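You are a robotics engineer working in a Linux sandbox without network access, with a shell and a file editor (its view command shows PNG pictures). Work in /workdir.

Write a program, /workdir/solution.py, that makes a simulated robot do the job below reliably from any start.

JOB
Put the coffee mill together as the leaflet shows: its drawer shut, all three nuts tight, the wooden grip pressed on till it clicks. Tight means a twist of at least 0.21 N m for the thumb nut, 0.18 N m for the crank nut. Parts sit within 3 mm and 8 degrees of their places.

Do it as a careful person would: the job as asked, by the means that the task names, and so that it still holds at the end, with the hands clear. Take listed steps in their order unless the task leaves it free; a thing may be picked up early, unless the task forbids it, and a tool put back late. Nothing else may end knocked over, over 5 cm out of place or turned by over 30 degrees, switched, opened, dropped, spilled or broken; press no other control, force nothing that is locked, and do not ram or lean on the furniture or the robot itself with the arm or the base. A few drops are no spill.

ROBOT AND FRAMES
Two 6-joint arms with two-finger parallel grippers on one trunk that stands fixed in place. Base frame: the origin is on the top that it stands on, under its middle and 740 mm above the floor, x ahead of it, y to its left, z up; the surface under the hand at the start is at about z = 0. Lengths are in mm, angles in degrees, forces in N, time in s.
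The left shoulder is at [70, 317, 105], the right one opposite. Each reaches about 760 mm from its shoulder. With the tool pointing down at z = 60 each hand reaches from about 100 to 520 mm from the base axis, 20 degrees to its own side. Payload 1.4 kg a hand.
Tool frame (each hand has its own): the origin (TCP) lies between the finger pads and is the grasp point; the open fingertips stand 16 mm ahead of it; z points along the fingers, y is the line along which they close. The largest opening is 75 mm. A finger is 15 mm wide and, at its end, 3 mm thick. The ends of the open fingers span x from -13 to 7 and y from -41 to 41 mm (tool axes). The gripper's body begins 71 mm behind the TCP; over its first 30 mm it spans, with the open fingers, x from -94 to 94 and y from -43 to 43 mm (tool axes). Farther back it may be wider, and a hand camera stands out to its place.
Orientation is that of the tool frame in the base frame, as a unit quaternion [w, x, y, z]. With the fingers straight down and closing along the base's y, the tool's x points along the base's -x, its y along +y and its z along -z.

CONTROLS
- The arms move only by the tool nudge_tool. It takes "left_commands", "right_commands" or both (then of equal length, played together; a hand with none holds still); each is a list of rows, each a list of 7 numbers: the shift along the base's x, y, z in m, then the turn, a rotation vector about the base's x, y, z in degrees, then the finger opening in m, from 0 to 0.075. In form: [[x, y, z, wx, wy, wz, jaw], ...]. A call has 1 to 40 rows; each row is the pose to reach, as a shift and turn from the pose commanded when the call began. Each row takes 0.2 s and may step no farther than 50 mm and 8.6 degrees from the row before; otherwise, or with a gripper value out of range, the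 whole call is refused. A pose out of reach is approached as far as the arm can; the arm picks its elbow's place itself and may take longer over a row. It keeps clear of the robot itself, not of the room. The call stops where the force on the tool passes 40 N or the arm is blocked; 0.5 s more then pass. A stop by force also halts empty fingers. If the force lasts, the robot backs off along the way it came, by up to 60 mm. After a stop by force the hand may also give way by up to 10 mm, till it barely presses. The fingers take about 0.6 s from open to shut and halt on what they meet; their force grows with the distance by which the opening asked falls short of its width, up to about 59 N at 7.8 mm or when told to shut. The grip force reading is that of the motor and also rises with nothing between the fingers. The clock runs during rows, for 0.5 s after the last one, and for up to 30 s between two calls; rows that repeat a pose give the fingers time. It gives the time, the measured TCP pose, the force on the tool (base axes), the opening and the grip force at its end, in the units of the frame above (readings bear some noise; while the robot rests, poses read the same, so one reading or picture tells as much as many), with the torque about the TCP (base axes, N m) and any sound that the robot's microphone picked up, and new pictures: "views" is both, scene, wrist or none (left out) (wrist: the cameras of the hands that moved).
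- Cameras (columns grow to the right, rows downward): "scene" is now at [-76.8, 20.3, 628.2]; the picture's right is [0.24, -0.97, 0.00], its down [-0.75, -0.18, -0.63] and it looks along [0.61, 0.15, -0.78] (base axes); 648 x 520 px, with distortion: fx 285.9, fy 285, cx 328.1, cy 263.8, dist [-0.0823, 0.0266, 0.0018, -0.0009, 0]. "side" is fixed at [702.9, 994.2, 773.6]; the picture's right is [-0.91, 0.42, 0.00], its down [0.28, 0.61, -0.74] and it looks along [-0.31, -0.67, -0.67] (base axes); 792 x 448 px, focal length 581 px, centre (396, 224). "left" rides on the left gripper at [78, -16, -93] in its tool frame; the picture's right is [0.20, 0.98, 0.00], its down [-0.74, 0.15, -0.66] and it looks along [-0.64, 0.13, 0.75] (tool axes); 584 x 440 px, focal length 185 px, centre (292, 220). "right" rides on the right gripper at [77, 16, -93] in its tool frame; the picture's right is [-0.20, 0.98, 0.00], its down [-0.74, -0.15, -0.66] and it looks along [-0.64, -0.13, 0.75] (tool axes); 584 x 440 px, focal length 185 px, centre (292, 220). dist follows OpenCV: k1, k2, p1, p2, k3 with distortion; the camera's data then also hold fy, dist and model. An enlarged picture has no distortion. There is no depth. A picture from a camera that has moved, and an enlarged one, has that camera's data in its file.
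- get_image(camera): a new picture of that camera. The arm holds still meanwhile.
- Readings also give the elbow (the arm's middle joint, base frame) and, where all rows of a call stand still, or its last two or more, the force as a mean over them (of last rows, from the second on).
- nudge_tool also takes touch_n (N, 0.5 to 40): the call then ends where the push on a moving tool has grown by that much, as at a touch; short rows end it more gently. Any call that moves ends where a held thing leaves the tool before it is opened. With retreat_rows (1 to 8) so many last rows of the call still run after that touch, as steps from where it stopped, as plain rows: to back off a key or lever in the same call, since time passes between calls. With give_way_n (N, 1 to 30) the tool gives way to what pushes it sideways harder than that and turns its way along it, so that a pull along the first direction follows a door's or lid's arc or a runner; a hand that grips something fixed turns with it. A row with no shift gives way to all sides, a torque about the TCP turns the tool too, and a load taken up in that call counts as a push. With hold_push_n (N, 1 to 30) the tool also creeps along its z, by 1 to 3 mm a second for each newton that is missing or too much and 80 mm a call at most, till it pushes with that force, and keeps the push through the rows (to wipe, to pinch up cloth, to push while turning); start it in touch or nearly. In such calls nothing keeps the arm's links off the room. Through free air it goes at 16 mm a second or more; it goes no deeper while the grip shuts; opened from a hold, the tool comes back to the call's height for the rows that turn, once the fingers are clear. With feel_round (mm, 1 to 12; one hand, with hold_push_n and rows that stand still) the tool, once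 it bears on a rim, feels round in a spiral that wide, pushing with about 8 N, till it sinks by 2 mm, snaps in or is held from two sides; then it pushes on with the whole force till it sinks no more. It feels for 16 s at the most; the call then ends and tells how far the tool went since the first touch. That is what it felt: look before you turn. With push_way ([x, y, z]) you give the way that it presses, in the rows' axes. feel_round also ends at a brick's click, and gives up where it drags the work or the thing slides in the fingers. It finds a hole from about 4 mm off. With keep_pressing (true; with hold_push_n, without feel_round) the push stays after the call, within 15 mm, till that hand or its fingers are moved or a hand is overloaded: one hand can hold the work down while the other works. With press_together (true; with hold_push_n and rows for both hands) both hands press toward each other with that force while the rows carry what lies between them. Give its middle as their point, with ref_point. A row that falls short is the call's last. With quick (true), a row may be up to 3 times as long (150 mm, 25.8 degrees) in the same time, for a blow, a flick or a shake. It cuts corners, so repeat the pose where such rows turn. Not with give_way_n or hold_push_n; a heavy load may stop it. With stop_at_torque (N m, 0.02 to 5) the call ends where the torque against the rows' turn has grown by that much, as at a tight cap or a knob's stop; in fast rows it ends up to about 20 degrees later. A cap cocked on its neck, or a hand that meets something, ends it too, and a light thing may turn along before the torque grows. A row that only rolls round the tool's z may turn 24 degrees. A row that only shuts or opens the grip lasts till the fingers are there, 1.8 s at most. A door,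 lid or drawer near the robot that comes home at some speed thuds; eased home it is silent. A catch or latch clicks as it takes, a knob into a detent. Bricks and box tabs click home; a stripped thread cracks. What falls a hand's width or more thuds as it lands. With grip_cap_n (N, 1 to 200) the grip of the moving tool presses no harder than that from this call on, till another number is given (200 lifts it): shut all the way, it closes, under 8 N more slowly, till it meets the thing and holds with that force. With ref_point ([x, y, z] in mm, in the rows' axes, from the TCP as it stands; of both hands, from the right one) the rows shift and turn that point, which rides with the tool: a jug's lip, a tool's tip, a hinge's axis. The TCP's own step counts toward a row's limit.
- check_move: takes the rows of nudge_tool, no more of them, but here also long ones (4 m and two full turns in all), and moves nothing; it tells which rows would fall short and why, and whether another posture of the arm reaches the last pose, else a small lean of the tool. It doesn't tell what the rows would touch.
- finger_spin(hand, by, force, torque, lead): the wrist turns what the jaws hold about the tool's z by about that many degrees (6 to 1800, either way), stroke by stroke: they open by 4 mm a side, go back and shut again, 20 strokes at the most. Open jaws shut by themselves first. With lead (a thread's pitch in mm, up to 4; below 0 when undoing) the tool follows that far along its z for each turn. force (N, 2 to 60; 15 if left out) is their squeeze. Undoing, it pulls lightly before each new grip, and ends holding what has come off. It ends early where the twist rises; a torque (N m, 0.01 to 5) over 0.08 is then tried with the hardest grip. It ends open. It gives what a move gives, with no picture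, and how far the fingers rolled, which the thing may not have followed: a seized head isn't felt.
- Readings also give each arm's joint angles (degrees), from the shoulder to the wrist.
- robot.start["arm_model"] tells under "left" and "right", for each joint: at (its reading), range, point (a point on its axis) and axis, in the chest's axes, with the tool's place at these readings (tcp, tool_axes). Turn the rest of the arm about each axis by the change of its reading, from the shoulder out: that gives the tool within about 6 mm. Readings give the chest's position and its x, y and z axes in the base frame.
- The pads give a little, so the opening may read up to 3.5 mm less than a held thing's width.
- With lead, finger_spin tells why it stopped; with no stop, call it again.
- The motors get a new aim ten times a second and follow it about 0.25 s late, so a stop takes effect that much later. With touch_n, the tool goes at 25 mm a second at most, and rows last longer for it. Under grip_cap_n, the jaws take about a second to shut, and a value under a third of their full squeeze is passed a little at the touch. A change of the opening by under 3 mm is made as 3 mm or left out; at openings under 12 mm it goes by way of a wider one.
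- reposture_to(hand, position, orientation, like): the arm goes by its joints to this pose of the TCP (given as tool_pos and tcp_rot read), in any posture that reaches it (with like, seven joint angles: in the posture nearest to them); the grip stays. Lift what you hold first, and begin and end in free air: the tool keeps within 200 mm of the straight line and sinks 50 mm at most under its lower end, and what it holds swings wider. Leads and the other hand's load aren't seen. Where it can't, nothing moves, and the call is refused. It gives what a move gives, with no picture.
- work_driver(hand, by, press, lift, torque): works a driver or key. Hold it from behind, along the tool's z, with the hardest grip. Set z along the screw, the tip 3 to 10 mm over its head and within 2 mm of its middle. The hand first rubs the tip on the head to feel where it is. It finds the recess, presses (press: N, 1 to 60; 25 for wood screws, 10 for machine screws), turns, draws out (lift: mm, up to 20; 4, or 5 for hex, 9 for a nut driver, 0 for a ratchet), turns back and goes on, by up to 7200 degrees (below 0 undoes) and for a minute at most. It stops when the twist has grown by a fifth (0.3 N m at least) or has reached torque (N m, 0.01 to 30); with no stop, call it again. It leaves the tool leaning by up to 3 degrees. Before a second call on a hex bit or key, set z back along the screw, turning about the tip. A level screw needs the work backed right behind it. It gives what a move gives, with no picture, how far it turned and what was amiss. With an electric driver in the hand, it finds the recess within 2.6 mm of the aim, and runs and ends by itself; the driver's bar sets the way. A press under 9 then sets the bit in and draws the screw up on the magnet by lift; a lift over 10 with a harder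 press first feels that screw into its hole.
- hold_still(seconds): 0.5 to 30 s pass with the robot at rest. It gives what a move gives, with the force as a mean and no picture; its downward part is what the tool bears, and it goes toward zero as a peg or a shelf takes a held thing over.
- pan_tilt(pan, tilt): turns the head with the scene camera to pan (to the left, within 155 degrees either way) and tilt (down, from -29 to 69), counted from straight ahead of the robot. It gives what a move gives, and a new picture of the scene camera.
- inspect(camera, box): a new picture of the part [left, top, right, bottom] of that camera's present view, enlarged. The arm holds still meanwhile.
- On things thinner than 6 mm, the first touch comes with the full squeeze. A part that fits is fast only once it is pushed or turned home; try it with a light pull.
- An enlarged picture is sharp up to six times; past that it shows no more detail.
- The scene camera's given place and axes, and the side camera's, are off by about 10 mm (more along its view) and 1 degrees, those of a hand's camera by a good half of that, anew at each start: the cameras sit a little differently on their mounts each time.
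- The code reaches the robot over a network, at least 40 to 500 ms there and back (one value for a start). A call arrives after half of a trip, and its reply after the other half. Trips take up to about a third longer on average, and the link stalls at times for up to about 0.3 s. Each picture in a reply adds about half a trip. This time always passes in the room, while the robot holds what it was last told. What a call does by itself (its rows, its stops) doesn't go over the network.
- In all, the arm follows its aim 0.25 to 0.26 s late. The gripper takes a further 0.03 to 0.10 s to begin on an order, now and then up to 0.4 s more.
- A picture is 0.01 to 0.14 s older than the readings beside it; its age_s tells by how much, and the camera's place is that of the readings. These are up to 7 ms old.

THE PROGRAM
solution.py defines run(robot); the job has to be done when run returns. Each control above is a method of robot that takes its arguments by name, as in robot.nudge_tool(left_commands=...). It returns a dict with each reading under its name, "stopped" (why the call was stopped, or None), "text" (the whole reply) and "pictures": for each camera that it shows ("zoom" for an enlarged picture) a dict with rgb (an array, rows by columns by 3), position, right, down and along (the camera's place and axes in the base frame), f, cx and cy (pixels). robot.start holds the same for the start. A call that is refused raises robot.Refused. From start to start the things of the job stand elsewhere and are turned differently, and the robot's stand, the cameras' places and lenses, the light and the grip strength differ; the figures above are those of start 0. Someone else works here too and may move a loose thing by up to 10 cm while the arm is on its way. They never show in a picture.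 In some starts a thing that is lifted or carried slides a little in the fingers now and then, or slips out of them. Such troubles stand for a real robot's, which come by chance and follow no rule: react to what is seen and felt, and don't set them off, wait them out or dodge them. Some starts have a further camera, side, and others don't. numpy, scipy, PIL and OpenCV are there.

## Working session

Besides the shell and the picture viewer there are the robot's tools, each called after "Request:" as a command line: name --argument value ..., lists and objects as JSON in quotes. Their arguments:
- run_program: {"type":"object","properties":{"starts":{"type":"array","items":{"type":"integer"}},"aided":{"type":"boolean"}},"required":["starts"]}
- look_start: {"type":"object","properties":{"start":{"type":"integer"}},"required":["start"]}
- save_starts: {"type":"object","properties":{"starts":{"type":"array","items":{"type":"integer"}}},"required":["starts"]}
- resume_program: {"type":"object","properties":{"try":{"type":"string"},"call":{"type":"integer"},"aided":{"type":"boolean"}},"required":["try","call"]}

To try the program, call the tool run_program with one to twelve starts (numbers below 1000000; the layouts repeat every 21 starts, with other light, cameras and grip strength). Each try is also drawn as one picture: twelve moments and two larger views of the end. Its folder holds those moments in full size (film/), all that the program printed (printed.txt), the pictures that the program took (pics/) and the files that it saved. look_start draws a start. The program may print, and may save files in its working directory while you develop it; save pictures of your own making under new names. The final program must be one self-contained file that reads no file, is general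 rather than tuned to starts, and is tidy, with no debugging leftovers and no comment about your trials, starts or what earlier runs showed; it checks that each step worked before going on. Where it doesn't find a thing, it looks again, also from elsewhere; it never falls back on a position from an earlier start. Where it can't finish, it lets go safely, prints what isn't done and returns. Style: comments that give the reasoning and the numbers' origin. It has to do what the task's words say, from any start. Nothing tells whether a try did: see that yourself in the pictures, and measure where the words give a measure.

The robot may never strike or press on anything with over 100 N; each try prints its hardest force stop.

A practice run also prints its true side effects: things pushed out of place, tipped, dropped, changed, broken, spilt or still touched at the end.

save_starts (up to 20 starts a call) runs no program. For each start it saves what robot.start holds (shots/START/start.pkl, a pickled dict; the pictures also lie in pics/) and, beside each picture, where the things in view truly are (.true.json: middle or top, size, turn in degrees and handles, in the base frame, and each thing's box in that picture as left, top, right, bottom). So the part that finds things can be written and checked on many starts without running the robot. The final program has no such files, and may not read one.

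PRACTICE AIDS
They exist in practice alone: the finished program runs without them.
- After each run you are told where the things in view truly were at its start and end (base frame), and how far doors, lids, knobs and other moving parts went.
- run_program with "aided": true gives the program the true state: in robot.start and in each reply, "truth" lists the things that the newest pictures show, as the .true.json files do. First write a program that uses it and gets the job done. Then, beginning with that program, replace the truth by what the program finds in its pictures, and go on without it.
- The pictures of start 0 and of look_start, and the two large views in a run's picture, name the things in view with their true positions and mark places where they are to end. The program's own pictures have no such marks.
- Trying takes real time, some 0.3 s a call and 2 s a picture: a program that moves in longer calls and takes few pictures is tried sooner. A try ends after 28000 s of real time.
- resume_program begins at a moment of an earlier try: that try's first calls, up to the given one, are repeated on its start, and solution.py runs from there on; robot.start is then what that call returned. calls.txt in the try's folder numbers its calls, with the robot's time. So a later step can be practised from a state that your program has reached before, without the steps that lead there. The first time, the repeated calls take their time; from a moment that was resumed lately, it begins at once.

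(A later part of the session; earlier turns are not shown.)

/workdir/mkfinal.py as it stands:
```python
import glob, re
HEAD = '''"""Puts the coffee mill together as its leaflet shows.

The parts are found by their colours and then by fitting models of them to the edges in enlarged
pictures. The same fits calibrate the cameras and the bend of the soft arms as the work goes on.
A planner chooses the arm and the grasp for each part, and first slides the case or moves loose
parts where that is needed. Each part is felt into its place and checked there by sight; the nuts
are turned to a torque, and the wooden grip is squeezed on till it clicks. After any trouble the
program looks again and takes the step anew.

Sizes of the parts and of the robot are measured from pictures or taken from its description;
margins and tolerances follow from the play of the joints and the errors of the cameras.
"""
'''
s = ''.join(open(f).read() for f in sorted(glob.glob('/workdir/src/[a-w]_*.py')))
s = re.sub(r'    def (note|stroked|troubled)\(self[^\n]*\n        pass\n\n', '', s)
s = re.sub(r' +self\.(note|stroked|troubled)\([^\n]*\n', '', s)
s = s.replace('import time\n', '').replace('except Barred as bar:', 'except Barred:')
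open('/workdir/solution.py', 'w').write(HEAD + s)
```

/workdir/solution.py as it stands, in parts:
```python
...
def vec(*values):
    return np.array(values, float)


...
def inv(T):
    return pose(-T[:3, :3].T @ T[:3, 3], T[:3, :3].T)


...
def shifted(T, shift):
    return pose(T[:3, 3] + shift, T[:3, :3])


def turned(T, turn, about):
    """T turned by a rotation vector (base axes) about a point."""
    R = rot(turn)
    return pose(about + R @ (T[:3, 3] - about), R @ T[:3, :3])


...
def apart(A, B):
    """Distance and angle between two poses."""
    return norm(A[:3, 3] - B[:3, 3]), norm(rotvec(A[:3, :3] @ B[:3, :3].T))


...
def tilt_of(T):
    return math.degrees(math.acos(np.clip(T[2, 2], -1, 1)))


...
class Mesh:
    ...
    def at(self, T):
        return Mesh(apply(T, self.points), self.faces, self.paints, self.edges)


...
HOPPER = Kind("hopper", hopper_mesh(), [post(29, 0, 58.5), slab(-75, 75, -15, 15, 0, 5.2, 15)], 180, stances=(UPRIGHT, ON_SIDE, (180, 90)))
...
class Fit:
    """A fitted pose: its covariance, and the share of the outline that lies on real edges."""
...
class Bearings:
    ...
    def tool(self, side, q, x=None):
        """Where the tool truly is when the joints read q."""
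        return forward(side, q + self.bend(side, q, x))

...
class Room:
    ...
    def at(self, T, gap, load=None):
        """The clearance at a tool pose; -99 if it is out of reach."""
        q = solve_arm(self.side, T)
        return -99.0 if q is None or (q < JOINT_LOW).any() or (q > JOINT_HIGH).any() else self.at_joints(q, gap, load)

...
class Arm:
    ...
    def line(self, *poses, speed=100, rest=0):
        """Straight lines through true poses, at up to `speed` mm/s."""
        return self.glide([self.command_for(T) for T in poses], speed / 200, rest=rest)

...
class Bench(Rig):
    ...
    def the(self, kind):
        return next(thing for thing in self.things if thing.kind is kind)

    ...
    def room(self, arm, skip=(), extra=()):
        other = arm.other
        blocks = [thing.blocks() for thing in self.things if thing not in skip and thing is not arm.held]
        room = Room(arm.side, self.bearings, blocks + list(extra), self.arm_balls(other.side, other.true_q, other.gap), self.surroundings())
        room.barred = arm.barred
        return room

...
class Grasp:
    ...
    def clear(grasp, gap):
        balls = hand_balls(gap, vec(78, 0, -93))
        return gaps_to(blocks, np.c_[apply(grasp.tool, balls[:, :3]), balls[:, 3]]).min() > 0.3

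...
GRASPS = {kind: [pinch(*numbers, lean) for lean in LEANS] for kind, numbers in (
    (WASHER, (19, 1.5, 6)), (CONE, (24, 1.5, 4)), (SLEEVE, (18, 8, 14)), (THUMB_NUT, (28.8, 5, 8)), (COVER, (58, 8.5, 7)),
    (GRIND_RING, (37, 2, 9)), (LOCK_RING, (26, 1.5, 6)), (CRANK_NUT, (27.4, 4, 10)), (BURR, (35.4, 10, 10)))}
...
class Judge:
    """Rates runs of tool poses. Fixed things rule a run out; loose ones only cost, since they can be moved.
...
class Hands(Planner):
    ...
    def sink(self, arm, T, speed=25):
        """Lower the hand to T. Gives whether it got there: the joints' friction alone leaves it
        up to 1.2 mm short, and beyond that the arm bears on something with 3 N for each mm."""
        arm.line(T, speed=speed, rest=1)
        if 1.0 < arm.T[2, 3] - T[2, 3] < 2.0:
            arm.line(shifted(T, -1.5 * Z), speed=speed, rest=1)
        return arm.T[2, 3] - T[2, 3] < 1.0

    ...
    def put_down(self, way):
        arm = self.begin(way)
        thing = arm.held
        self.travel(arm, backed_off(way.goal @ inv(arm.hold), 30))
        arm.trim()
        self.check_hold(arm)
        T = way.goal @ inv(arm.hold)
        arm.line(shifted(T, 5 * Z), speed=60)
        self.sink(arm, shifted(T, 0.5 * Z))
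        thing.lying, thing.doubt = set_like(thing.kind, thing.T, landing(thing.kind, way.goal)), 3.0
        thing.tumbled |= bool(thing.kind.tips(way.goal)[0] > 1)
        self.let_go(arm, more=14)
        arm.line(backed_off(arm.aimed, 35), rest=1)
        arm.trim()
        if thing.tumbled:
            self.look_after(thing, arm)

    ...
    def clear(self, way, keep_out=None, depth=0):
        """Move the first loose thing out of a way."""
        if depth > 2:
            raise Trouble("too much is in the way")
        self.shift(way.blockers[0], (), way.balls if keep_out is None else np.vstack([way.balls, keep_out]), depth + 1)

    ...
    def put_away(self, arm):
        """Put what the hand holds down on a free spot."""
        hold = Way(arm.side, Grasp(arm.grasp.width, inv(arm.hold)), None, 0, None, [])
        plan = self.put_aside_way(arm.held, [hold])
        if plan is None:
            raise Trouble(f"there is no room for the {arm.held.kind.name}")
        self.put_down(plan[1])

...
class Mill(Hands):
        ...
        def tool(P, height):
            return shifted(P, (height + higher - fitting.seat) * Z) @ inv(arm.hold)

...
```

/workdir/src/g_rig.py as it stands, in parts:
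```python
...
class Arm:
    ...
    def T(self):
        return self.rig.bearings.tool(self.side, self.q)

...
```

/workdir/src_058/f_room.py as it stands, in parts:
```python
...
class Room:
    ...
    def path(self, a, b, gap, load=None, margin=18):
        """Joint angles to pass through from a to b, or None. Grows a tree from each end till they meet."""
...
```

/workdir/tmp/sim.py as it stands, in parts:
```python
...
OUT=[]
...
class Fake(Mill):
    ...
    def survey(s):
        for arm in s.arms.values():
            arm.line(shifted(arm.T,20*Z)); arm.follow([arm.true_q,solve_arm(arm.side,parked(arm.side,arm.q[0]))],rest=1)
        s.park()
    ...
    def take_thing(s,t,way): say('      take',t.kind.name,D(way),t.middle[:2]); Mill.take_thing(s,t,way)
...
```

Request:
run_program --starts '[253,257,261,265,272]'

```text
start 253: the program ran to its end; ended at 1479 s after 837 calls; force stops 0; side effects: none; picture: runs/058_start253/film.png
truly, at the start (base frame, mm): mill case middle [428.0, 193.0, 55.0], turned -46.0 degrees; grounds drawer middle [436.0, 442.0, 22.0], turned -102.0 degrees; steel spindle middle [292.0, 121.0, 81.0], turned -147.0 degrees; thrust washer middle [334.0, -91.0, 4.0], turned -59.0 degrees; cone burr middle [138.0, 272.0, 11.0], turned 168.0 degrees; spindle sleeve middle [335.0, 46.0, 14.0], turned -52.0 degrees; red hopper middle [602.0, 323.0, 29.0], turned 51.0 degrees; hopper cover middle [549.0, 577.0, 8.0], turned 82.0 degrees; notched grind ring middle [220.0, 180.0, 6.0], turned -48.0 degrees; lock ring middle [154.0, 194.0, 4.0], turned 61.0 degrees; crank arm middle [276.0, 363.0, 14.0], turned 82.0 degrees; thumb nut middle [355.0, -50.0, 8.0], turned 131.0 degrees; thumb nut middle [217.0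, 34.0, 8.0], turned 117.0 degrees; crank nut middle [449.0, -92.0, 10.0], turned -72.0 degrees; wooden crank grip middle [240.0, 263.0, 13.0], turned -167.0 degrees; spindle block middle [292.0, 121.0, 13.0], turned -147.0 degrees
truly, at the end (base frame, mm): mill case middle [396.0, 263.0, 55.0], turned -97.0 degrees; grounds drawer middle [382.0, 264.0, 36.0], turned -97.0 degrees; steel spindle middle [404.0, 261.0, 136.0], turned -101.0 degrees; thrust washer middle [405.0, 261.0, 89.0], turned 25.0 degrees; cone burr middle [404.0, 260.0, 104.0], turned 128.0 degrees; spindle sleeve middle [405.0, 261.0, 129.0], turned -28.0 degrees; red hopper middle [404.0, 261.0, 118.0], turned 82.0 degrees; hopper cover middle [404.0, 260.0, 150.0], turned 45.0 degrees; notched grind ring middle [405.0, 260.0, 164.0], turned 33.0 degrees; lock ring middle [404.0, 260.0, 174.0], turned 153.0 degrees; crank arm middle [399.0, 226.0, 191.0], turned -100.0 degrees; thumb nut middle [396.0, 202.0, 102.0], turned -175.0 degrees; thumb nut middle [412.0, 321.0, 102.0], turned -135.0 degrees; crank nut middle [404.0, 260.0, 202.0], turned 72.0 degrees; wooden crank grip middle [392.0, 191.0, 206.0], turned 129.0 degrees; spindle block middle [292.0, 121.0, 13.0], turned -147.0 degrees
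Done: find the parts
Done: make way for the drawer
Done: put the drawer in
Done: shut the drawer
Done: bring the case within reach
Trouble: the outer burr isn't where it was
Done: put the outer burr on
Done: put the spindle on
Done: put the thrust washer on
Done: put the cone burr on
Done: put the sleeve on
Done: put the hopper on
Done: tighten the first thumb nut
Done: tighten the second thumb nut
Done: put the hopper cover on
Done: put the grind ring on
Done: put the lock ring on
Done: put the crank arm on
Done: tighten the crank nut
Done: press the wooden grip on
Done: see that the drawer is still shut

start 257: the program ran to its end; ended at 1508 s after 793 calls; force stops 0; side effects: none; picture: runs/058_start257/film.png
truly, at the start (base frame, mm): mill case middle [495.0, -50.0, 55.0], turned 180.0 degrees; grounds drawer middle [667.0, 10.0, 22.0], turned 104.0 degrees; outer burr middle [498.0, 63.0, 11.0], turned -177.0 degrees; steel spindle middle [301.0, -45.0, 81.0], turned 177.0 degrees; thrust washer middle [341.0, 225.0, 4.0], turned -130.0 degrees; cone burr middle [305.0, -177.0, 11.0], turned 115.0 degrees; spindle sleeve middle [428.0, 59.0, 14.0], turned 29.0 degrees; red hopper middle [696.0, -147.0, 29.0], turned 172.0 degrees; hopper cover middle [599.0, 160.0, 8.0], turned 115.0 degrees; notched grind ring middle [355.0, 47.0, 6.0], turned 39.0 degrees; lock ring middle [164.0, -46.0, 4.0], turned -69.0 degrees; crank arm middle [461.0, 180.0, 14.0], turned 82.0 degrees; thumb nut middle [176.0, -100.0, 8.0], turned -75.0 degrees; thumb nut middle [417.0, -200.0, 8.0], turned 0.0 degrees; crank nut middle [198.0, 59.0, 10.0], turned 60.0 degrees; wooden crank grip middle [112.0, -168.0, 13.0], turned 125.0 degrees
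truly, at the end (base frame, mm): mill case middle [436.0, -122.0, 55.0], turned 106.0 degrees; grounds drawer middle [450.0, -119.0, 36.0], turned 106.0 degrees; outer burr middle [428.0, -124.0, 92.0], turned 165.0 degrees; steel spindle middle [428.0, -124.0, 136.0], turned 103.0 degrees; thrust washer middle [429.0, -124.0, 89.0], turned -165.0 degrees; cone burr middle [428.0, -124.0, 104.0], turned 110.0 degrees; spindle sleeve middle [428.0, -124.0, 129.0], turned 37.0 degrees; red hopper middle [429.0, -125.0, 118.0], turned 105.0 degrees; hopper cover middle [428.0, -124.0, 150.0], turned 52.0 degrees; notched grind ring middle [428.0, -123.0, 164.0], turned 37.0 degrees; lock ring middle [428.0, -123.0, 174.0], turned -84.0 degrees; crank arm middle [420.0, -90.0, 191.0], turned 104.0 degrees; thumb nut middle [412.0, -67.0, 102.0], turned -63.0 degrees; thumb nut middle [445.0, -182.0, 102.0], turned 8.0 degrees; crank nut middle [428.0, -123.0, 202.0], turned 152.0 degrees; wooden crank grip middle [411.0, -55.0, 206.0], turned 147.0 degrees
Done: find the parts
Done: make way for the drawer
Done: put the drawer in
Done: shut the drawer
Done: bring the case within reach
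Done: put the outer burr on
Done: put the spindle on
Done: put the thrust washer on
Done: put the cone burr on
Done: put the sleeve on
Done: put the hopper on
Done: tighten the first thumb nut
Done: tighten the second thumb nut
Done: put the hopper cover on
Done: put the grind ring on
Done: put the lock ring on
Done: put the crank arm on
Done: tighten the crank nut
Trouble: the arm would meet the robot
Done: press the wooden grip on
Done: see that the drawer is still shut

start 261: the program ran to its end; ended at 1349 s after 803 calls; force stops 0; side effects: none; picture: runs/058_start261/film.png
truly, at the start (base frame, mm): mill case middle [344.0, 211.0, 55.0], turned -92.0 degrees; grounds drawer middle [435.0, 556.0, 22.0], turned 119.0 degrees; outer burr middle [286.0, 517.0, 11.0], turned 43.0 degrees; steel spindle middle [323.0, 60.0, 81.0], turned -59.0 degrees; thrust washer middle [384.0, -198.0, 4.0], turned -103.0 degrees; cone burr middle [180.0, 214.0, 11.0], turned 69.0 degrees; spindle sleeve middle [521.0, -182.0, 14.0], turned 24.0 degrees; red hopper middle [374.0, 386.0, 29.0], turned -91.0 degrees; hopper cover middle [477.0, 213.0, 8.0], turned 173.0 degrees; notched grind ring middle [247.0, -57.0, 6.0], turned 13.0 degrees; lock ring middle [149.0, -15.0, 4.0], turned -77.0 degrees; crank arm middle [199.0, 408.0, 14.0], turned 151.0 degrees; thumb nut middle [406.0, -118.0, 8.0], turned -20.0 degrees; thumb nut middle [209.0, 37.0, 8.0], turned 120.0 degrees; crank nut middle [184.0, 114.0, 10.0], turned 58.0 degrees; wooden crank grip middle [492.0, 83.0, 13.0], turned 141.0 degrees
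truly, at the end (base frame, mm): mill case middle [343.0, 211.0, 55.0], turned -93.0 degrees; grounds drawer middle [329.0, 212.0, 36.0], turned -93.0 degrees; outer burr middle [351.0, 211.0, 92.0], turned -32.0 degrees; steel spindle middle [351.0, 209.0, 136.0], turned -8.0 degrees; cone burr middle [351.0, 209.0, 104.0], turned 31.0 degrees; spindle sleeve middle [352.0, 210.0, 129.0], turned 51.0 degrees; red hopper middle [352.0, 210.0, 118.0], turned -93.0 degrees; hopper cover middle [352.0, 209.0, 150.0], turned -101.0 degrees; notched grind ring middle [352.0, 209.0, 164.0], turned 56.0 degrees; lock ring middle [352.0, 208.0, 174.0], turned -4.0 degrees; crank arm middle [349.0, 174.0, 191.0], turned -95.0 degrees; thumb nut middle [349.0, 150.0, 102.0], turned -11.0 degrees; thumb nut middle [354.0, 270.0, 102.0], turned 109.0 degrees; crank nut middle [352.0, 208.0, 202.0], turned 169.0 degrees; wooden crank grip middle [346.0, 138.0, 206.0], turned -142.0 degrees; spindle block middle [324.0, 62.0, 13.0], turned -59.0 degrees
Done: find the parts
Done: make way for the drawer
Trouble: the arm would meet the robot
Done: put the drawer in
Done: shut the drawer
Done: bring the case within reach
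Done: put the outer burr on
Done: put the spindle on
Done: put the thrust washer on
Done: put the cone burr on
Done: put the sleeve on
Done: put the hopper on
Done: tighten the first thumb nut
Trouble: stopped in row 6 (right hand): the held thing left the tool; the commanded pose is now the measured one
Done: tighten the second thumb nut
Done: put the hopper cover on
Done: put the grind ring on
Done: put the lock ring on
Trouble: stopped in row 6 (left hand): the held thing left the tool; the commanded pose is now the measured one
Done: put the crank arm on
Done: tighten the crank nut
Done: press the wooden grip on
Done: see that the drawer is still shut

start 265: the program ran to its end; ended at 1406 s after 715 calls; force stops 0; side effects: none; picture: runs/058_start265/film.png
truly, at the start (base frame, mm): mill case middle [348.0, 288.0, 55.0], turned -135.0 degrees; grounds drawer middle [540.0, 315.0, 22.0], turned -132.0 degrees; outer burr middle [339.0, 437.0, 11.0], turned -32.0 degrees; steel spindle middle [253.0, 190.0, 81.0], turned -139.0 degrees; thrust washer middle [408.0, 84.0, 4.0], turned -47.0 degrees; cone burr middle [442.0, 199.0, 11.0], turned 55.0 degrees; spindle sleeve middle [296.0, 40.0, 14.0], turned -130.0 degrees; red hopper middle [562.0, 491.0, 29.0], turned 4.0 degrees; hopper cover middle [232.0, 568.0, 8.0], turned 107.0 degrees; notched grind ring middle [340.0, -47.0, 6.0], turned 134.0 degrees; lock ring middle [131.0, 128.0, 4.0], turned 63.0 degrees; crank arm middle [217.0, 332.0, 14.0], turned -108.0 degrees; thumb nut middle [139.0, -9.0, 8.0], turned -131.0 degrees; thumb nut middle [419.0, 154.0, 8.0], turned 62.0 degrees; crank nut middle [306.0, 131.0, 10.0], turned -130.0 degrees; wooden crank grip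 middle [145.0, 230.0, 13.0], turned -35.0 degrees
truly, at the end (base frame, mm): mill case middle [348.0, 288.0, 55.0], turned -135.0 degrees; grounds drawer middle [338.0, 298.0, 36.0], turned -135.0 degrees; outer burr middle [353.0, 282.0, 92.0], turned -74.0 degrees; steel spindle middle [352.0, 282.0, 136.0], turned -139.0 degrees; thrust washer middle [353.0, 282.0, 89.0], turned -24.0 degrees; cone burr middle [353.0, 282.0, 104.0], turned 31.0 degrees; spindle sleeve middle [352.0, 282.0, 129.0], turned -89.0 degrees; red hopper middle [354.0, 281.0, 118.0], turned 45.0 degrees; hopper cover middle [353.0, 281.0, 150.0], turned 45.0 degrees; notched grind ring middle [353.0, 281.0, 164.0], turned 175.0 degrees; lock ring middle [352.0, 281.0, 174.0], turned -166.0 degrees; crank arm middle [327.0, 257.0, 191.0], turned -136.0 degrees; thumb nut middle [396.0, 325.0, 102.0], turned 2.0 degrees; thumb nut middle [311.0, 240.0, 102.0], turned 39.0 degrees; crank nut middle [352.0, 281.0, 202.0], turned 20.0 degrees; wooden crank grip middle [302.0, 232.0, 206.0], turned -134.0 degrees
Done: find the parts
Done: make way for the drawer
Done: put the drawer in
Done: shut the drawer
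Done: bring the case within reach
Done: put the outer burr on
Done: put the spindle on
Done: put the thrust washer on
Trouble: the cone burr isn't where it was
Done: put the cone burr on
Done: put the sleeve on
Done: put the hopper on
Done: tighten the first thumb nut
Done: tighten the second thumb nut
Done: put the hopper cover on
Done: put the grind ring on
Done: put the lock ring on
Done: put the crank arm on
Done: tighten the crank nut
Trouble: the arm would meet the robot
Done: press the wooden grip on
Done: see that the drawer is still shut

start 272: the program ran to its end; ended at 1474 s after 927 calls; force stops 2, the hardest at 53 N; side effects: none; picture: runs/058_start272/film.png
truly, at the start (base frame, mm): mill case middle [459.0, -51.0, 55.0], turned 178.0 degrees; grounds drawer middle [609.0, 17.0, 22.0], turned -170.0 degrees; outer burr middle [460.0, 67.0, 11.0], turned -50.0 degrees; steel spindle middle [323.0, -104.0, 81.0], turned -166.0 degrees; thrust washer middle [483.0, 208.0, 4.0], turned 103.0 degrees; cone burr middle [405.0, 214.0, 11.0], turned -52.0 degrees; spindle sleeve middle [426.0, 161.0, 14.0], turned -67.0 degrees; red hopper middle [709.0, -32.0, 29.0], turned -95.0 degrees; hopper cover middle [735.0, -181.0, 8.0], turned 93.0 degrees; notched grind ring middle [48.0, -86.0, 6.0], turned 48.0 degrees; lock ring middle [284.0, -188.0, 4.0], turned 32.0 degrees; crank arm middle [604.0, 206.0, 14.0], turned -90.0 degrees; thumb nut middle [137.0, -24.0, 8.0], turned 173.0 degrees; thumb nut middle [221.0, -142.0, 8.0], turned -109.0 degrees; crank nut middle [310.0, 28.0, 10.0], turned -78.0 degrees; wooden crank grip middle [413.0, -185.0, 13.0], turned 40.0 degrees
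truly, at the end (base frame, mm): mill case middle [390.0, 46.0, 55.0], turned -109.0 degrees; grounds drawer middle [376.0, 51.0, 36.0], turned -110.0 degrees; outer burr middle [398.0, 43.0, 92.0], turned -49.0 degrees; steel spindle middle [398.0, 43.0, 136.0], turned -115.0 degrees; thrust washer middle [398.0, 43.0, 89.0], turned 83.0 degrees; cone burr middle [398.0, 43.0, 104.0], turned -79.0 degrees; spindle sleeve middle [398.0, 43.0, 128.0], turned -65.0 degrees; red hopper middle [399.0, 43.0, 118.0], turned -109.0 degrees; hopper cover middle [398.0, 43.0, 150.0], turned 131.0 degrees; notched grind ring middle [398.0, 44.0, 164.0], turned -66.0 degrees; lock ring middle [398.0, 43.0, 174.0], turned 54.0 degrees; crank arm middle [385.0, 11.0, 192.0], turned -112.0 degrees; thumb nut middle [378.0, -13.0, 102.0], turned 71.0 degrees; thumb nut middle [417.0, 100.0, 102.0], turned -121.0 degrees; crank nut middle [398.0, 43.0, 202.0], turned 71.0 degrees; wooden crank grip middle [372.0, -22.0, 206.0], turned 161.0 degrees
Done: find the parts
Done: make way for the drawer
Done: put the drawer in
Done: shut the drawer
Done: bring the case within reach
Done: put the outer burr on
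Done: put the spindle on
Done: put the thrust washer on
Done: put the cone burr on
Done: put the sleeve on
Trouble: the hopper sticks on its way
Trouble: stopped in row 8 (left hand): the force on the tool passed its limit at 53 N (the readings are from after the stop); the commanded pose is now the measured one
Trouble: the hopper sticks on its way
Trouble: stopped in row 10 (left hand): the force on the tool passed its limit at 44 N (the readings are from after the stop); the commanded pose is now the measured one
Done: put the hopper on
Done: tighten the first thumb nut
Done: tighten the second thumb nut
Trouble: the fingers meet something
Done: put the hopper cover on
Done: put the grind ring on
Done: put the lock ring on
Done: put the crank arm on
Done: tighten the crank nut
Done: press the wooden grip on
Done: see that the drawer is still shut
```

```bash
cd /workdir; ls runs/058_start272 runs/058_start272/film; grep -n -v "nudge_tool$\|inspect$" runs/058_start272/calls.txt | sed -n 1,5p; ls runs/058_start272/pics | grep png | tr '\n' ' ' | cut -c1-200; cat runs/058_start272/pics/$(ls runs/058_start272/pics | grep zoom.json | head -1); 
cat > tmp/sheet.py <<'EOF'
import sys,glob,os,cv2,numpy as np,re
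def sheet(run,lo,hi,out,cols=8,w=200):
    fs=sorted((int(os.path.basename(f).split('_')[0]),f) for f in glob.glob(f'/workdir/runs/{run}/pics/*.png'))
    fs=[x for x in fs if lo<=x[0]<=hi]; T=[]
    for n,f in fs:
        im=cv2.resize(cv2.imread(f),(w,int(w*.76)),interpolation=cv2.INTER_AREA); im=np.clip(im*1.3,0,255).astype(np.uint8); cv2.putText(im,str(n),(2,14),0,.5,(0,255,255),1); T.append(im)
    T+=[T[0]*0]*(-len(T)%cols); cv2.imwrite(out,np.vstack([np.hstack(T[i:i+cols]) for i in range(0,len(T),cols)]))
sheet('058_start272',330,560,'/workdir/tmp/s272.png',9,180)
sheet('058_start253',170,330,'/workdir/tmp/s253.png',9,180)
sheet('058_start261',130,290,'/workdir/tmp/s261.png',9,180)
EOF
python3 tmp/sheet.py
```

```text
runs/058_start272:
calls.txt
film
film.png
pics
printed.txt
solution.py

runs/058_start272/film:
00_0s.png
01_40s.png
02_96s.png
03_154s.png
04_249s.png
05_347s.png
06_537s.png
07_742s.png
08_916s.png
09_1072s.png
10_1321s.png
11_1474s.png
81:81 104.7 s check_move
82:82 104.8 s check_move
89:89 116.3 s check_move
90:90 116.3 s check_move
626:626 909.2 s check_move
000_left.png 000_right.png 000_scene.png 000_side.png 004_zoom.png 007_zoom.png 012_zoom.png 014_zoom.png 015_zoom.png 016_zoom.png 019_zoom.png 020_zoom.png 021_zoom.png 022_zoom.png 024_zoom.png 027
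{"position": [130.6, 282.7, 276.9], "right": [-0.1414, 0.9798, -0.1413], "down": [0.0545, 0.1502, 0.9872], "along": [0.9885, 0.1318, -0.0746], "f": 602.7, "cx": 306.0, "cy": 122.3, "age_s": 0.037}
```

View /workdir/tmp/s272.png

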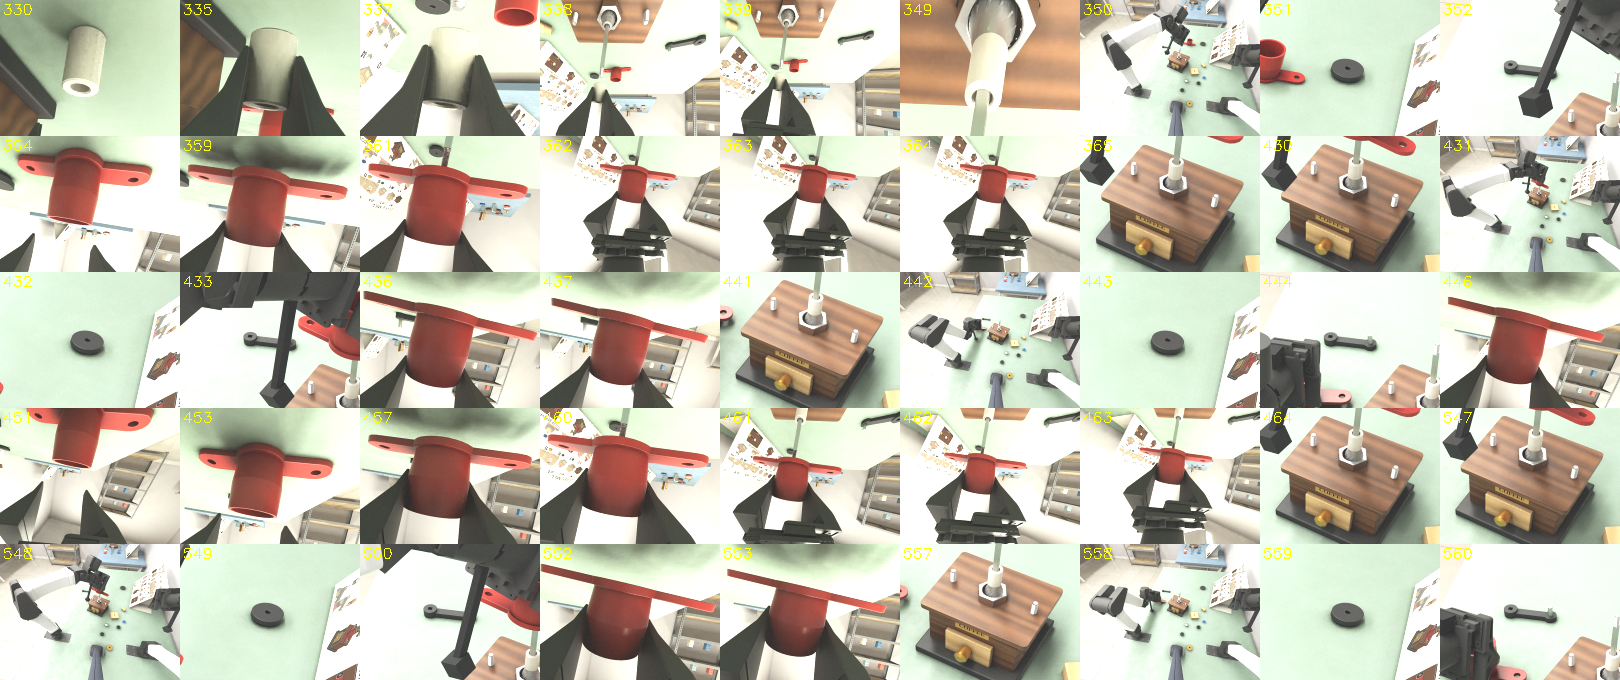

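View /workdir/tmp/s253.png

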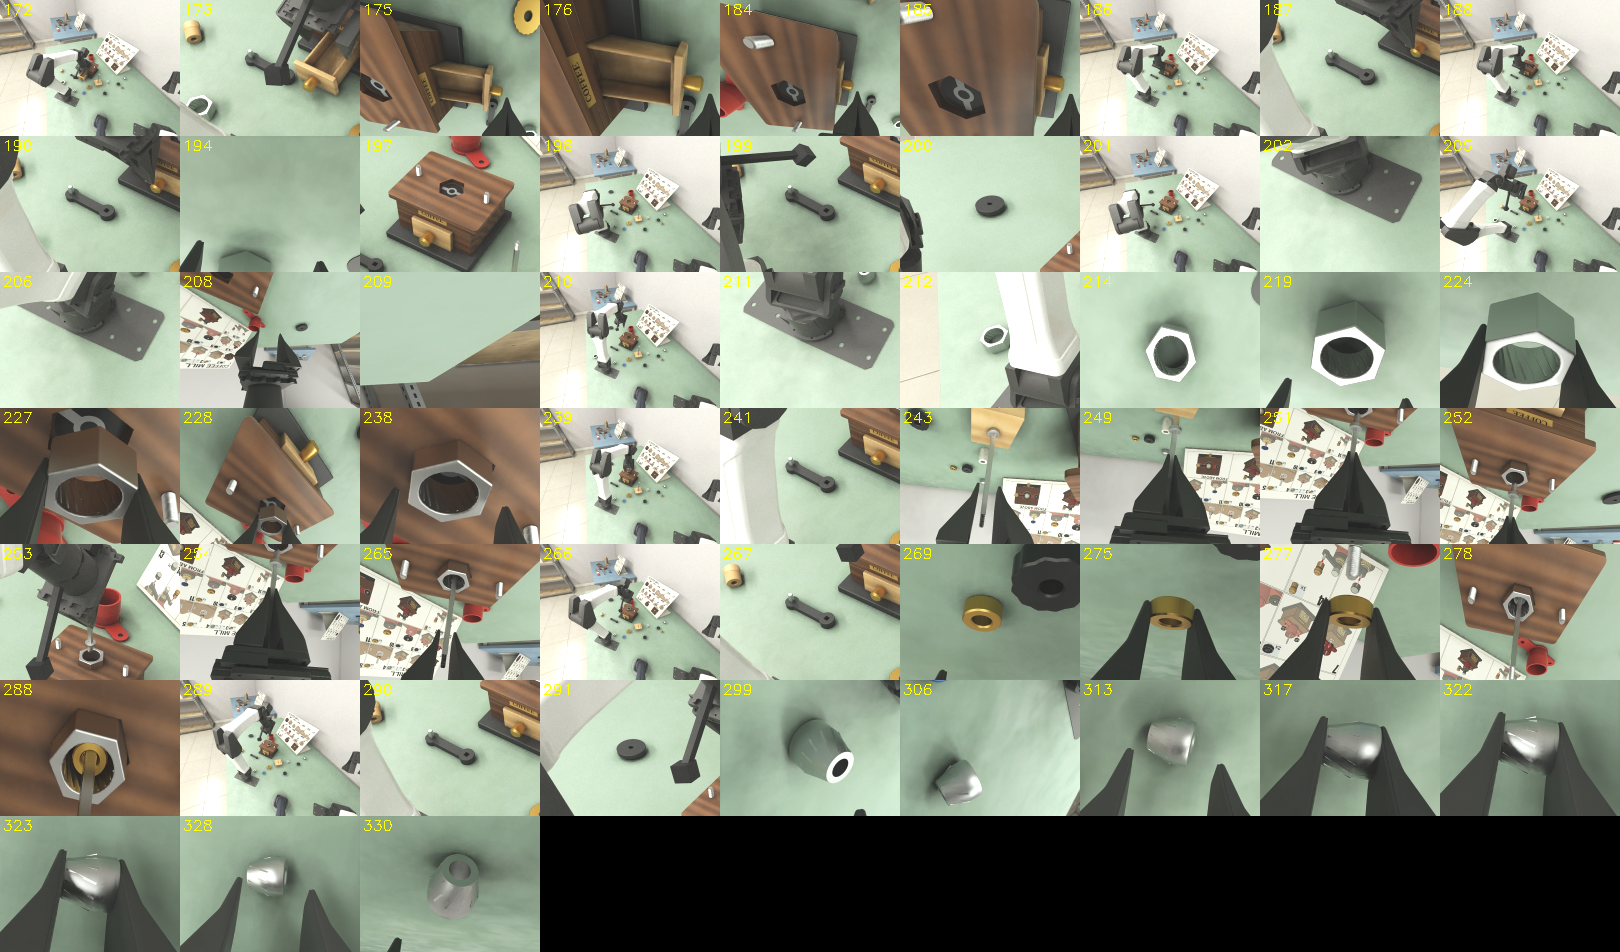

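View /workdir/tmp/s261.png

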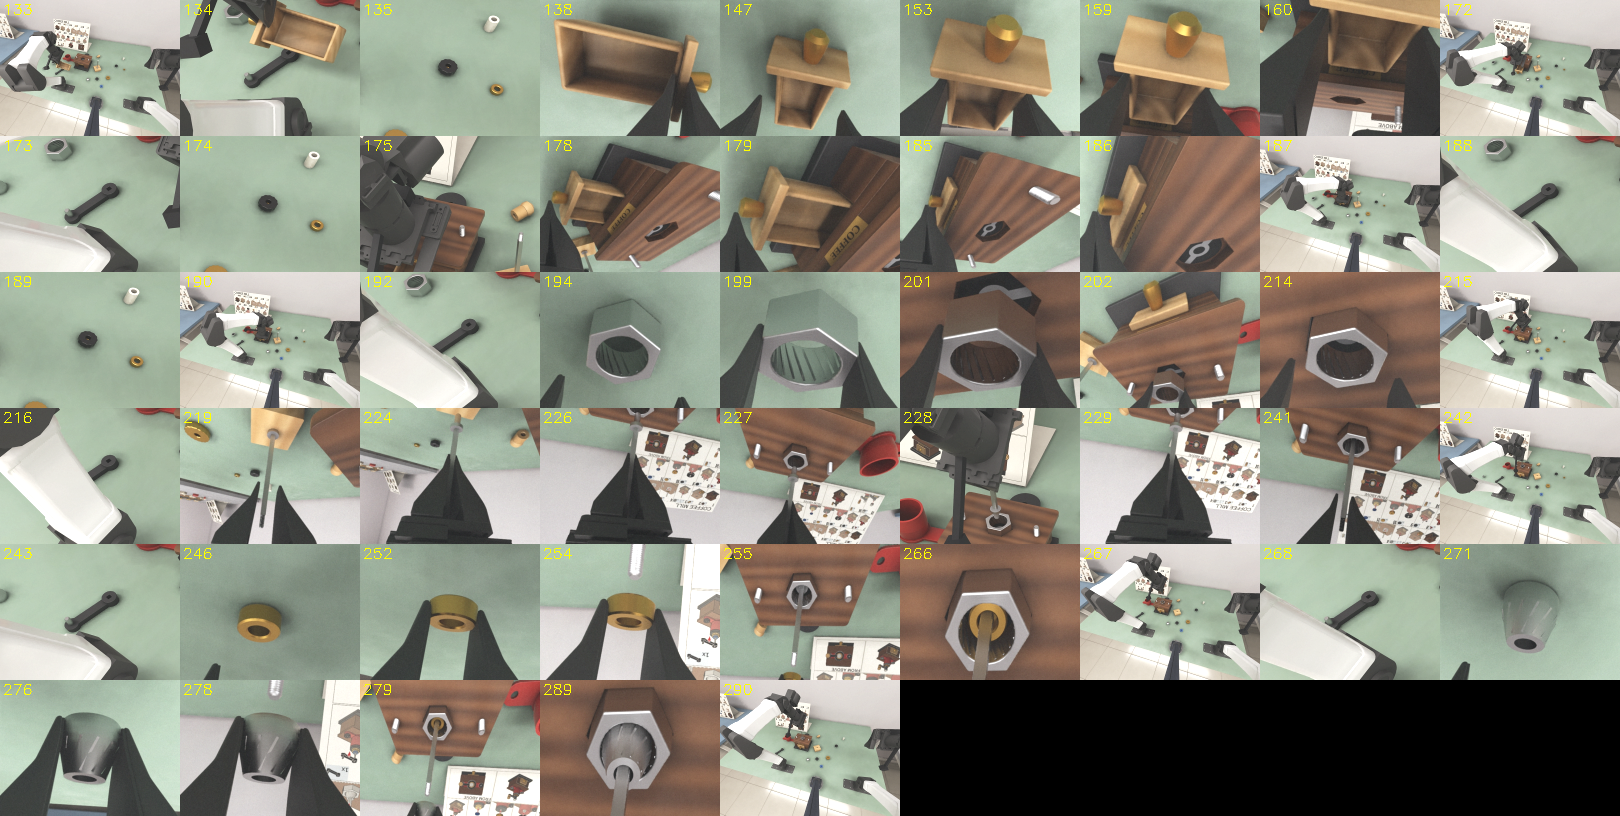

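```bash
cd /workdir && sed -n '432,448p;551,557p' runs/058_start272/calls.txt | tr '\n' '|'; echo; for n in 361 437 446 451 453 553; do echo -n "$n "; cat runs/058_start272/pics/${n}_zoom.json; echo; done; python3 - <<'EOF'
import cv2,numpy as np,glob
fs=[glob.glob(f'/workdir/runs/058_start272/pics/{n}_*.png')[0] for n in (437,446,442,553,558,451)]
T=[cv2.resize(cv2.imread(f),(600,460)) for f in fs]
for i in (2,4):
    im=cv2.imread(fs[i]); T[i]=cv2.resize(im[60:330,90:440],(600,460),interpolation=cv2.INTER_CUBIC)
cv2.imwrite('/workdir/tmp/a.png',np.vstack([np.hstack(T[:3]),np.hstack(T[3:])]))
EOF
sed -n '/def spots/,/def rake_way/p' src/k_plan.py
```

```text
432 587.1 s nudge_tool|433 588.7 s nudge_tool|434 589.7 s nudge_tool|435 591.0 s nudge_tool|436 592.0 s nudge_tool|437 593.2 s nudge_tool|438 595.0 s nudge_tool|439 596.0 s nudge_tool|440 596.9 s nudge_tool|441 598.3 s nudge_tool|442 599.5 s nudge_tool|443 601.0 s nudge_tool|444 602.0 s nudge_tool|445 603.4 s nudge_tool|446 604.6 s nudge_tool|447 606.3 s nudge_tool|448 607.3 s nudge_tool|551 745.5 s nudge_tool|552 747.2 s nudge_tool|553 749.0 s nudge_tool|554 749.0 s inspect|555 754.7 s nudge_tool|556 754.8 s inspect|557 755.1 s inspect|
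361 {"position": [281.5, 89.8, 249.6], "right": [0.4544, 0.8681, -0.1996], "down": [-0.1693, 0.3042, 0.9375], "along": [0.8746, -0.3921, 0.2852], "f": 386.8, "cx": 232.3, "cy": 359.4, "age_s": 0.047}
437 {"position": [313.3, 226.5, 61.9], "right": [-0.0892, 0.9778, -0.1897], "down": [-0.314, 0.1532, 0.937], "along": [0.9452, 0.1432, 0.2934], "f": 353.5, "cx": 240.5, "cy": 354.7, "age_s": 0.041}
446 {"position": [315.7, 263.0, 57.7], "right": [0.1647, 0.9682, -0.1879], "down": [-0.281, 0.2287, 0.9321], "along": [0.9455, -0.1008, 0.3099], "f": 353.8, "cx": 229.2, "cy": 351.4, "age_s": 0.021}
451 {"position": [323.1, 262.4, 69.4], "right": [0.1807, 0.9662, -0.1839], "down": [-0.3284, 0.2355, 0.9147], "along": [0.927, -0.1049, 0.3599], "f": 251.3, "cx": 207.7, "cy": 298.3, "age_s": 0.044}
453 {"position": [307.5, 263.1, 71.4], "right": [0.0957, 0.9827, -0.1584], "down": [-0.128, 0.1699, 0.9771], "along": [0.9872, -0.0732, 0.1421], "f": 376.6, "cx": 233.3, "cy": 431.6, "age_s": 0.024}
553 {"position": [316.7, 260.7, 61.1], "right": [0.1306, 0.9772, -0.1673], "down": [-0.1063, 0.1816, 0.9776], "along": [0.9857, -0.11, 0.1275], "f": 377.8, "cx": 244.0, "cy": 287.7, "age_s": 0.043}
    def spots(self, thing, keep_out, sides):
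        """Free places on the table, the handiest for these arms first."""
        radius = max(thing.kind.radius, thing.kind.height / 2 + 4)
        cells = np.array([(x, y, 10, radius) for x in range(-60, 700, 25) for y in range(-800, 801, 25)], float)
        cells = cells[self.on_table(cells) > radius + 35]
        blocks = [other.blocks() for other in self.things if other is not thing and not other.holder]
        blocks += [placed_blocks(POLE, np.eye(4)), *self.surroundings()] + [placed_blocks(FOOT, flat(*foot[:2])) for foot in ARM_FOOT.values()]
        free = gaps_to(np.vstack(blocks), cells).min(1)
        if keep_out is not None:
            low = keep_out[keep_out[:, 2] - keep_out[:, 3] < thing.kind.height + 15]
            gaps = np.linalg.norm(cells[:, None, :2] - low[:, :2], axis=2) - low[:, 3]
            free = np.minimum(free, gaps.min(1, initial=999) - radius + 8)
        reaches = np.array([np.linalg.norm(cells[:, :2] - ARM_FOOT[side][:2], axis=1) for side in sides])
        cost = (np.maximum(np.abs(reaches - 370) - 70, 0).sum(0) + 0.15 * np.linalg.norm(cells[:, :2] - thing.middle[:2], axis=1) - 2 * np.minimum(free, 60)
                + 2 * np.maximum(170 - np.linalg.norm(cells[:, :2] - self.the(CASE).middle[:2], axis=1), 0))
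        taken = []
        for k in np.argsort(cost):
            if free[k] > 20 and reaches.max(0)[k] < 660 and all(norm(cells[k, :2] - before) > 45 for before in taken):
                taken.append(cells[k, :2])
                yield cells[k, :2]

    def put_aside_way(self, thing, holds, wanted=(), keep_out=None, chance=0):
        """How to put a thing down so that one of the wanted ways can take it from there. `holds` are the ways
        in which it can be picked up now; `chance` is the points left to the dice. Gives the hold and the put, or None."""
        kind, judge, found = thing.kind, Judge(self, [thing]), []
        puts = {hold: set_down(kind, hold.grasp) for hold in holds}

        def worth(T, sides):
            """Of the best way to go on from where it comes to rest; if that is on its side, it has to be righted next."""
            number = kind.stance(T)
            takes = [(way.side, way.grasp, way.score) for way in wanted] if number == 0 else [
                (side, grasp, 0) for side in sides for grasp in righting_grasps(kind, number) if kind.tips(grasp.put)[0] < kind.tips(T)[0] - 20]
            return max((pick.score + score for side, grasp, score in takes for pick in judge.picks(kind, T, side, grasp)[:1]
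                        if not pick.blockers), default=None)

        for sides in dict.fromkeys(frozenset([hold.side] + [way.side for way in wanted[:1]]) for hold in holds):
            feasible = 0
            for spot in itertools.islice(self.spots(thing, keep_out, sides), 40):
                onward, count = {}, len(found)
                for hold, yaw in itertools.product([hold for hold in holds if hold.side in sides], ROUND):
                    T = flat(*spot, yaw) @ puts[hold]
                    put = judge.rate(hold.side, hold.grasp, T, [T @ hold.grasp.tool, backed_off(T @ hold.grasp.tool, 40)])
                    if put and not put.blockers:
                        T = landing(kind, T)
                        key = kind.stance(T), round(heading(T[:3, 2])) if on_its_side(T) else round(yaw_of(T)) % (kind.period or 1)
                        if key not in onward:
                            onward[key] = worth(T, sides) if wanted else 0
                        if onward[key] is not None:
                            found.append((hold.score + put.score + onward[key] - feasible + DICE.uniform(0, chance), hold, put))
                feasible += len(found) > count
                if feasible == 4:
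                    break
        return max(found, key=lambda option: option[0])[1:] if found else None

    def rake_way(self, thing):
```

View /workdir/tmp/a.png

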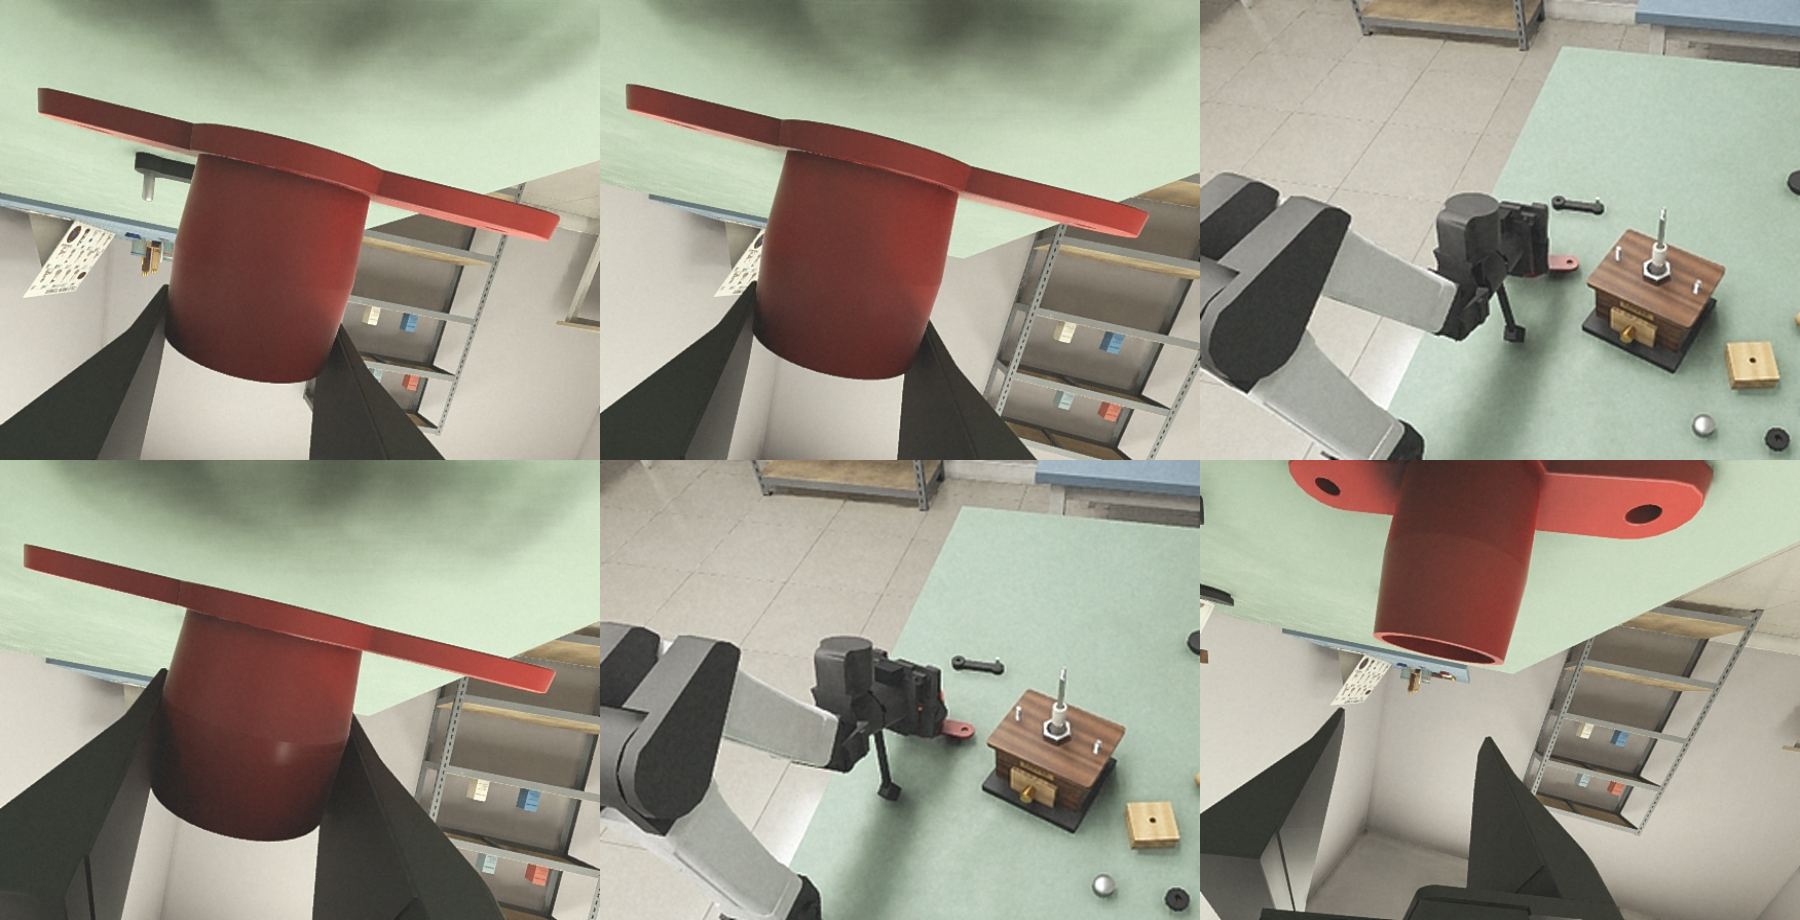

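```bash
cd /workdir && cat > tmp/e60.py <<'EOF'
from tmp.ed import *
sub('l_hands','''        T = way.goal @ inv(arm.hold)
        arm.line(shifted(T, 5 * Z), speed=60)
''','''        T = way.goal @ inv(arm.hold)
        # If it has turned in the fingers, following that turn may put the hand's camera on the table.
        if apart(T, way.tool)[1] > 5 and self.room(arm).at(T, arm.gap) < -4:
            return self.put_away(arm)
        arm.line(shifted(T, 5 * Z), speed=60)
''')
EOF
PYTHONPATH=. python3 tmp/e60.py && python3 mkfinal.py && python3 -m py_compile solution.py && python3 tmp/unused.py && cat > tmp/tput.py <<'EOF'
from tmp.sim import *
import tmp.sim as S
for pitch in (0,-18,18):
    b=Fake(17,0); b.survey(); h=b.the(HOPPER); OUT.clear()
    holds=[w for w in Judge(b,[h]).holds(HOPPER,h.T,GRASPS[HOPPER]) if not w.blockers]
    way=min(holds,key=lambda w:abs(w.grasp.tool[2,2])); b.take_thing(h,way); arm=b.arms[way.side]
    done=[]
    def sight(arm,*a,**k):
        if not done: done.append(1); arm.hold=turned(arm.hold,pitch*Y,vec(0,0,8))
        return Fit(arm.held.T)
    b.sight_held=sight; low=[]; sink=b.sink
    b.sink=lambda arm,T,*a:(low.append(b.room(arm).at(T,arm.gap)),sink(arm,T,*a))[1]
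    b.put_away(arm); print(pitch,OUT,'clearance at the set-down',low,'held',arm.held,'tilt',tilt_of(h.lying))
EOF
(timeout 60 ./py tmp/tput.py > tmp/o3.txt 2>&1 &) ; timeout 70 ./py tmp/sim.py 16 "" 2>/dev/null | cut -c1-200; cat tmp/o3.txt
```

```text
unused: ['_']
self attrs never defined: set()
16 OK sim 1111 cpu 35 {'PUT DOWN': 2, 'SLIDE': 1}
0 ['      take hopper (left lean 64 sc 10 ) [493. 212.]', '      PUT DOWN hopper [390. 550.]'] clearance at the set-down [9.300206572769476] held None tilt 0.0
-18 ['      take hopper (left lean 64 sc 10 ) [493. 212.]', '      PUT DOWN hopper [390. 550.]'] clearance at the set-down [32.6749779078061] held None tilt 0.0
18 ['      take hopper (left lean 64 sc 10 ) [493. 212.]', '      PUT DOWN hopper [390. 550.]', '      PUT DOWN hopper [384.75 546.97]'] clearance at the set-down [10.286766578541773] held None tilt 8.537736462515939e-07
```

```bash
cd /workdir && cp solution.py final_059.py
```

```text
(no output)
```

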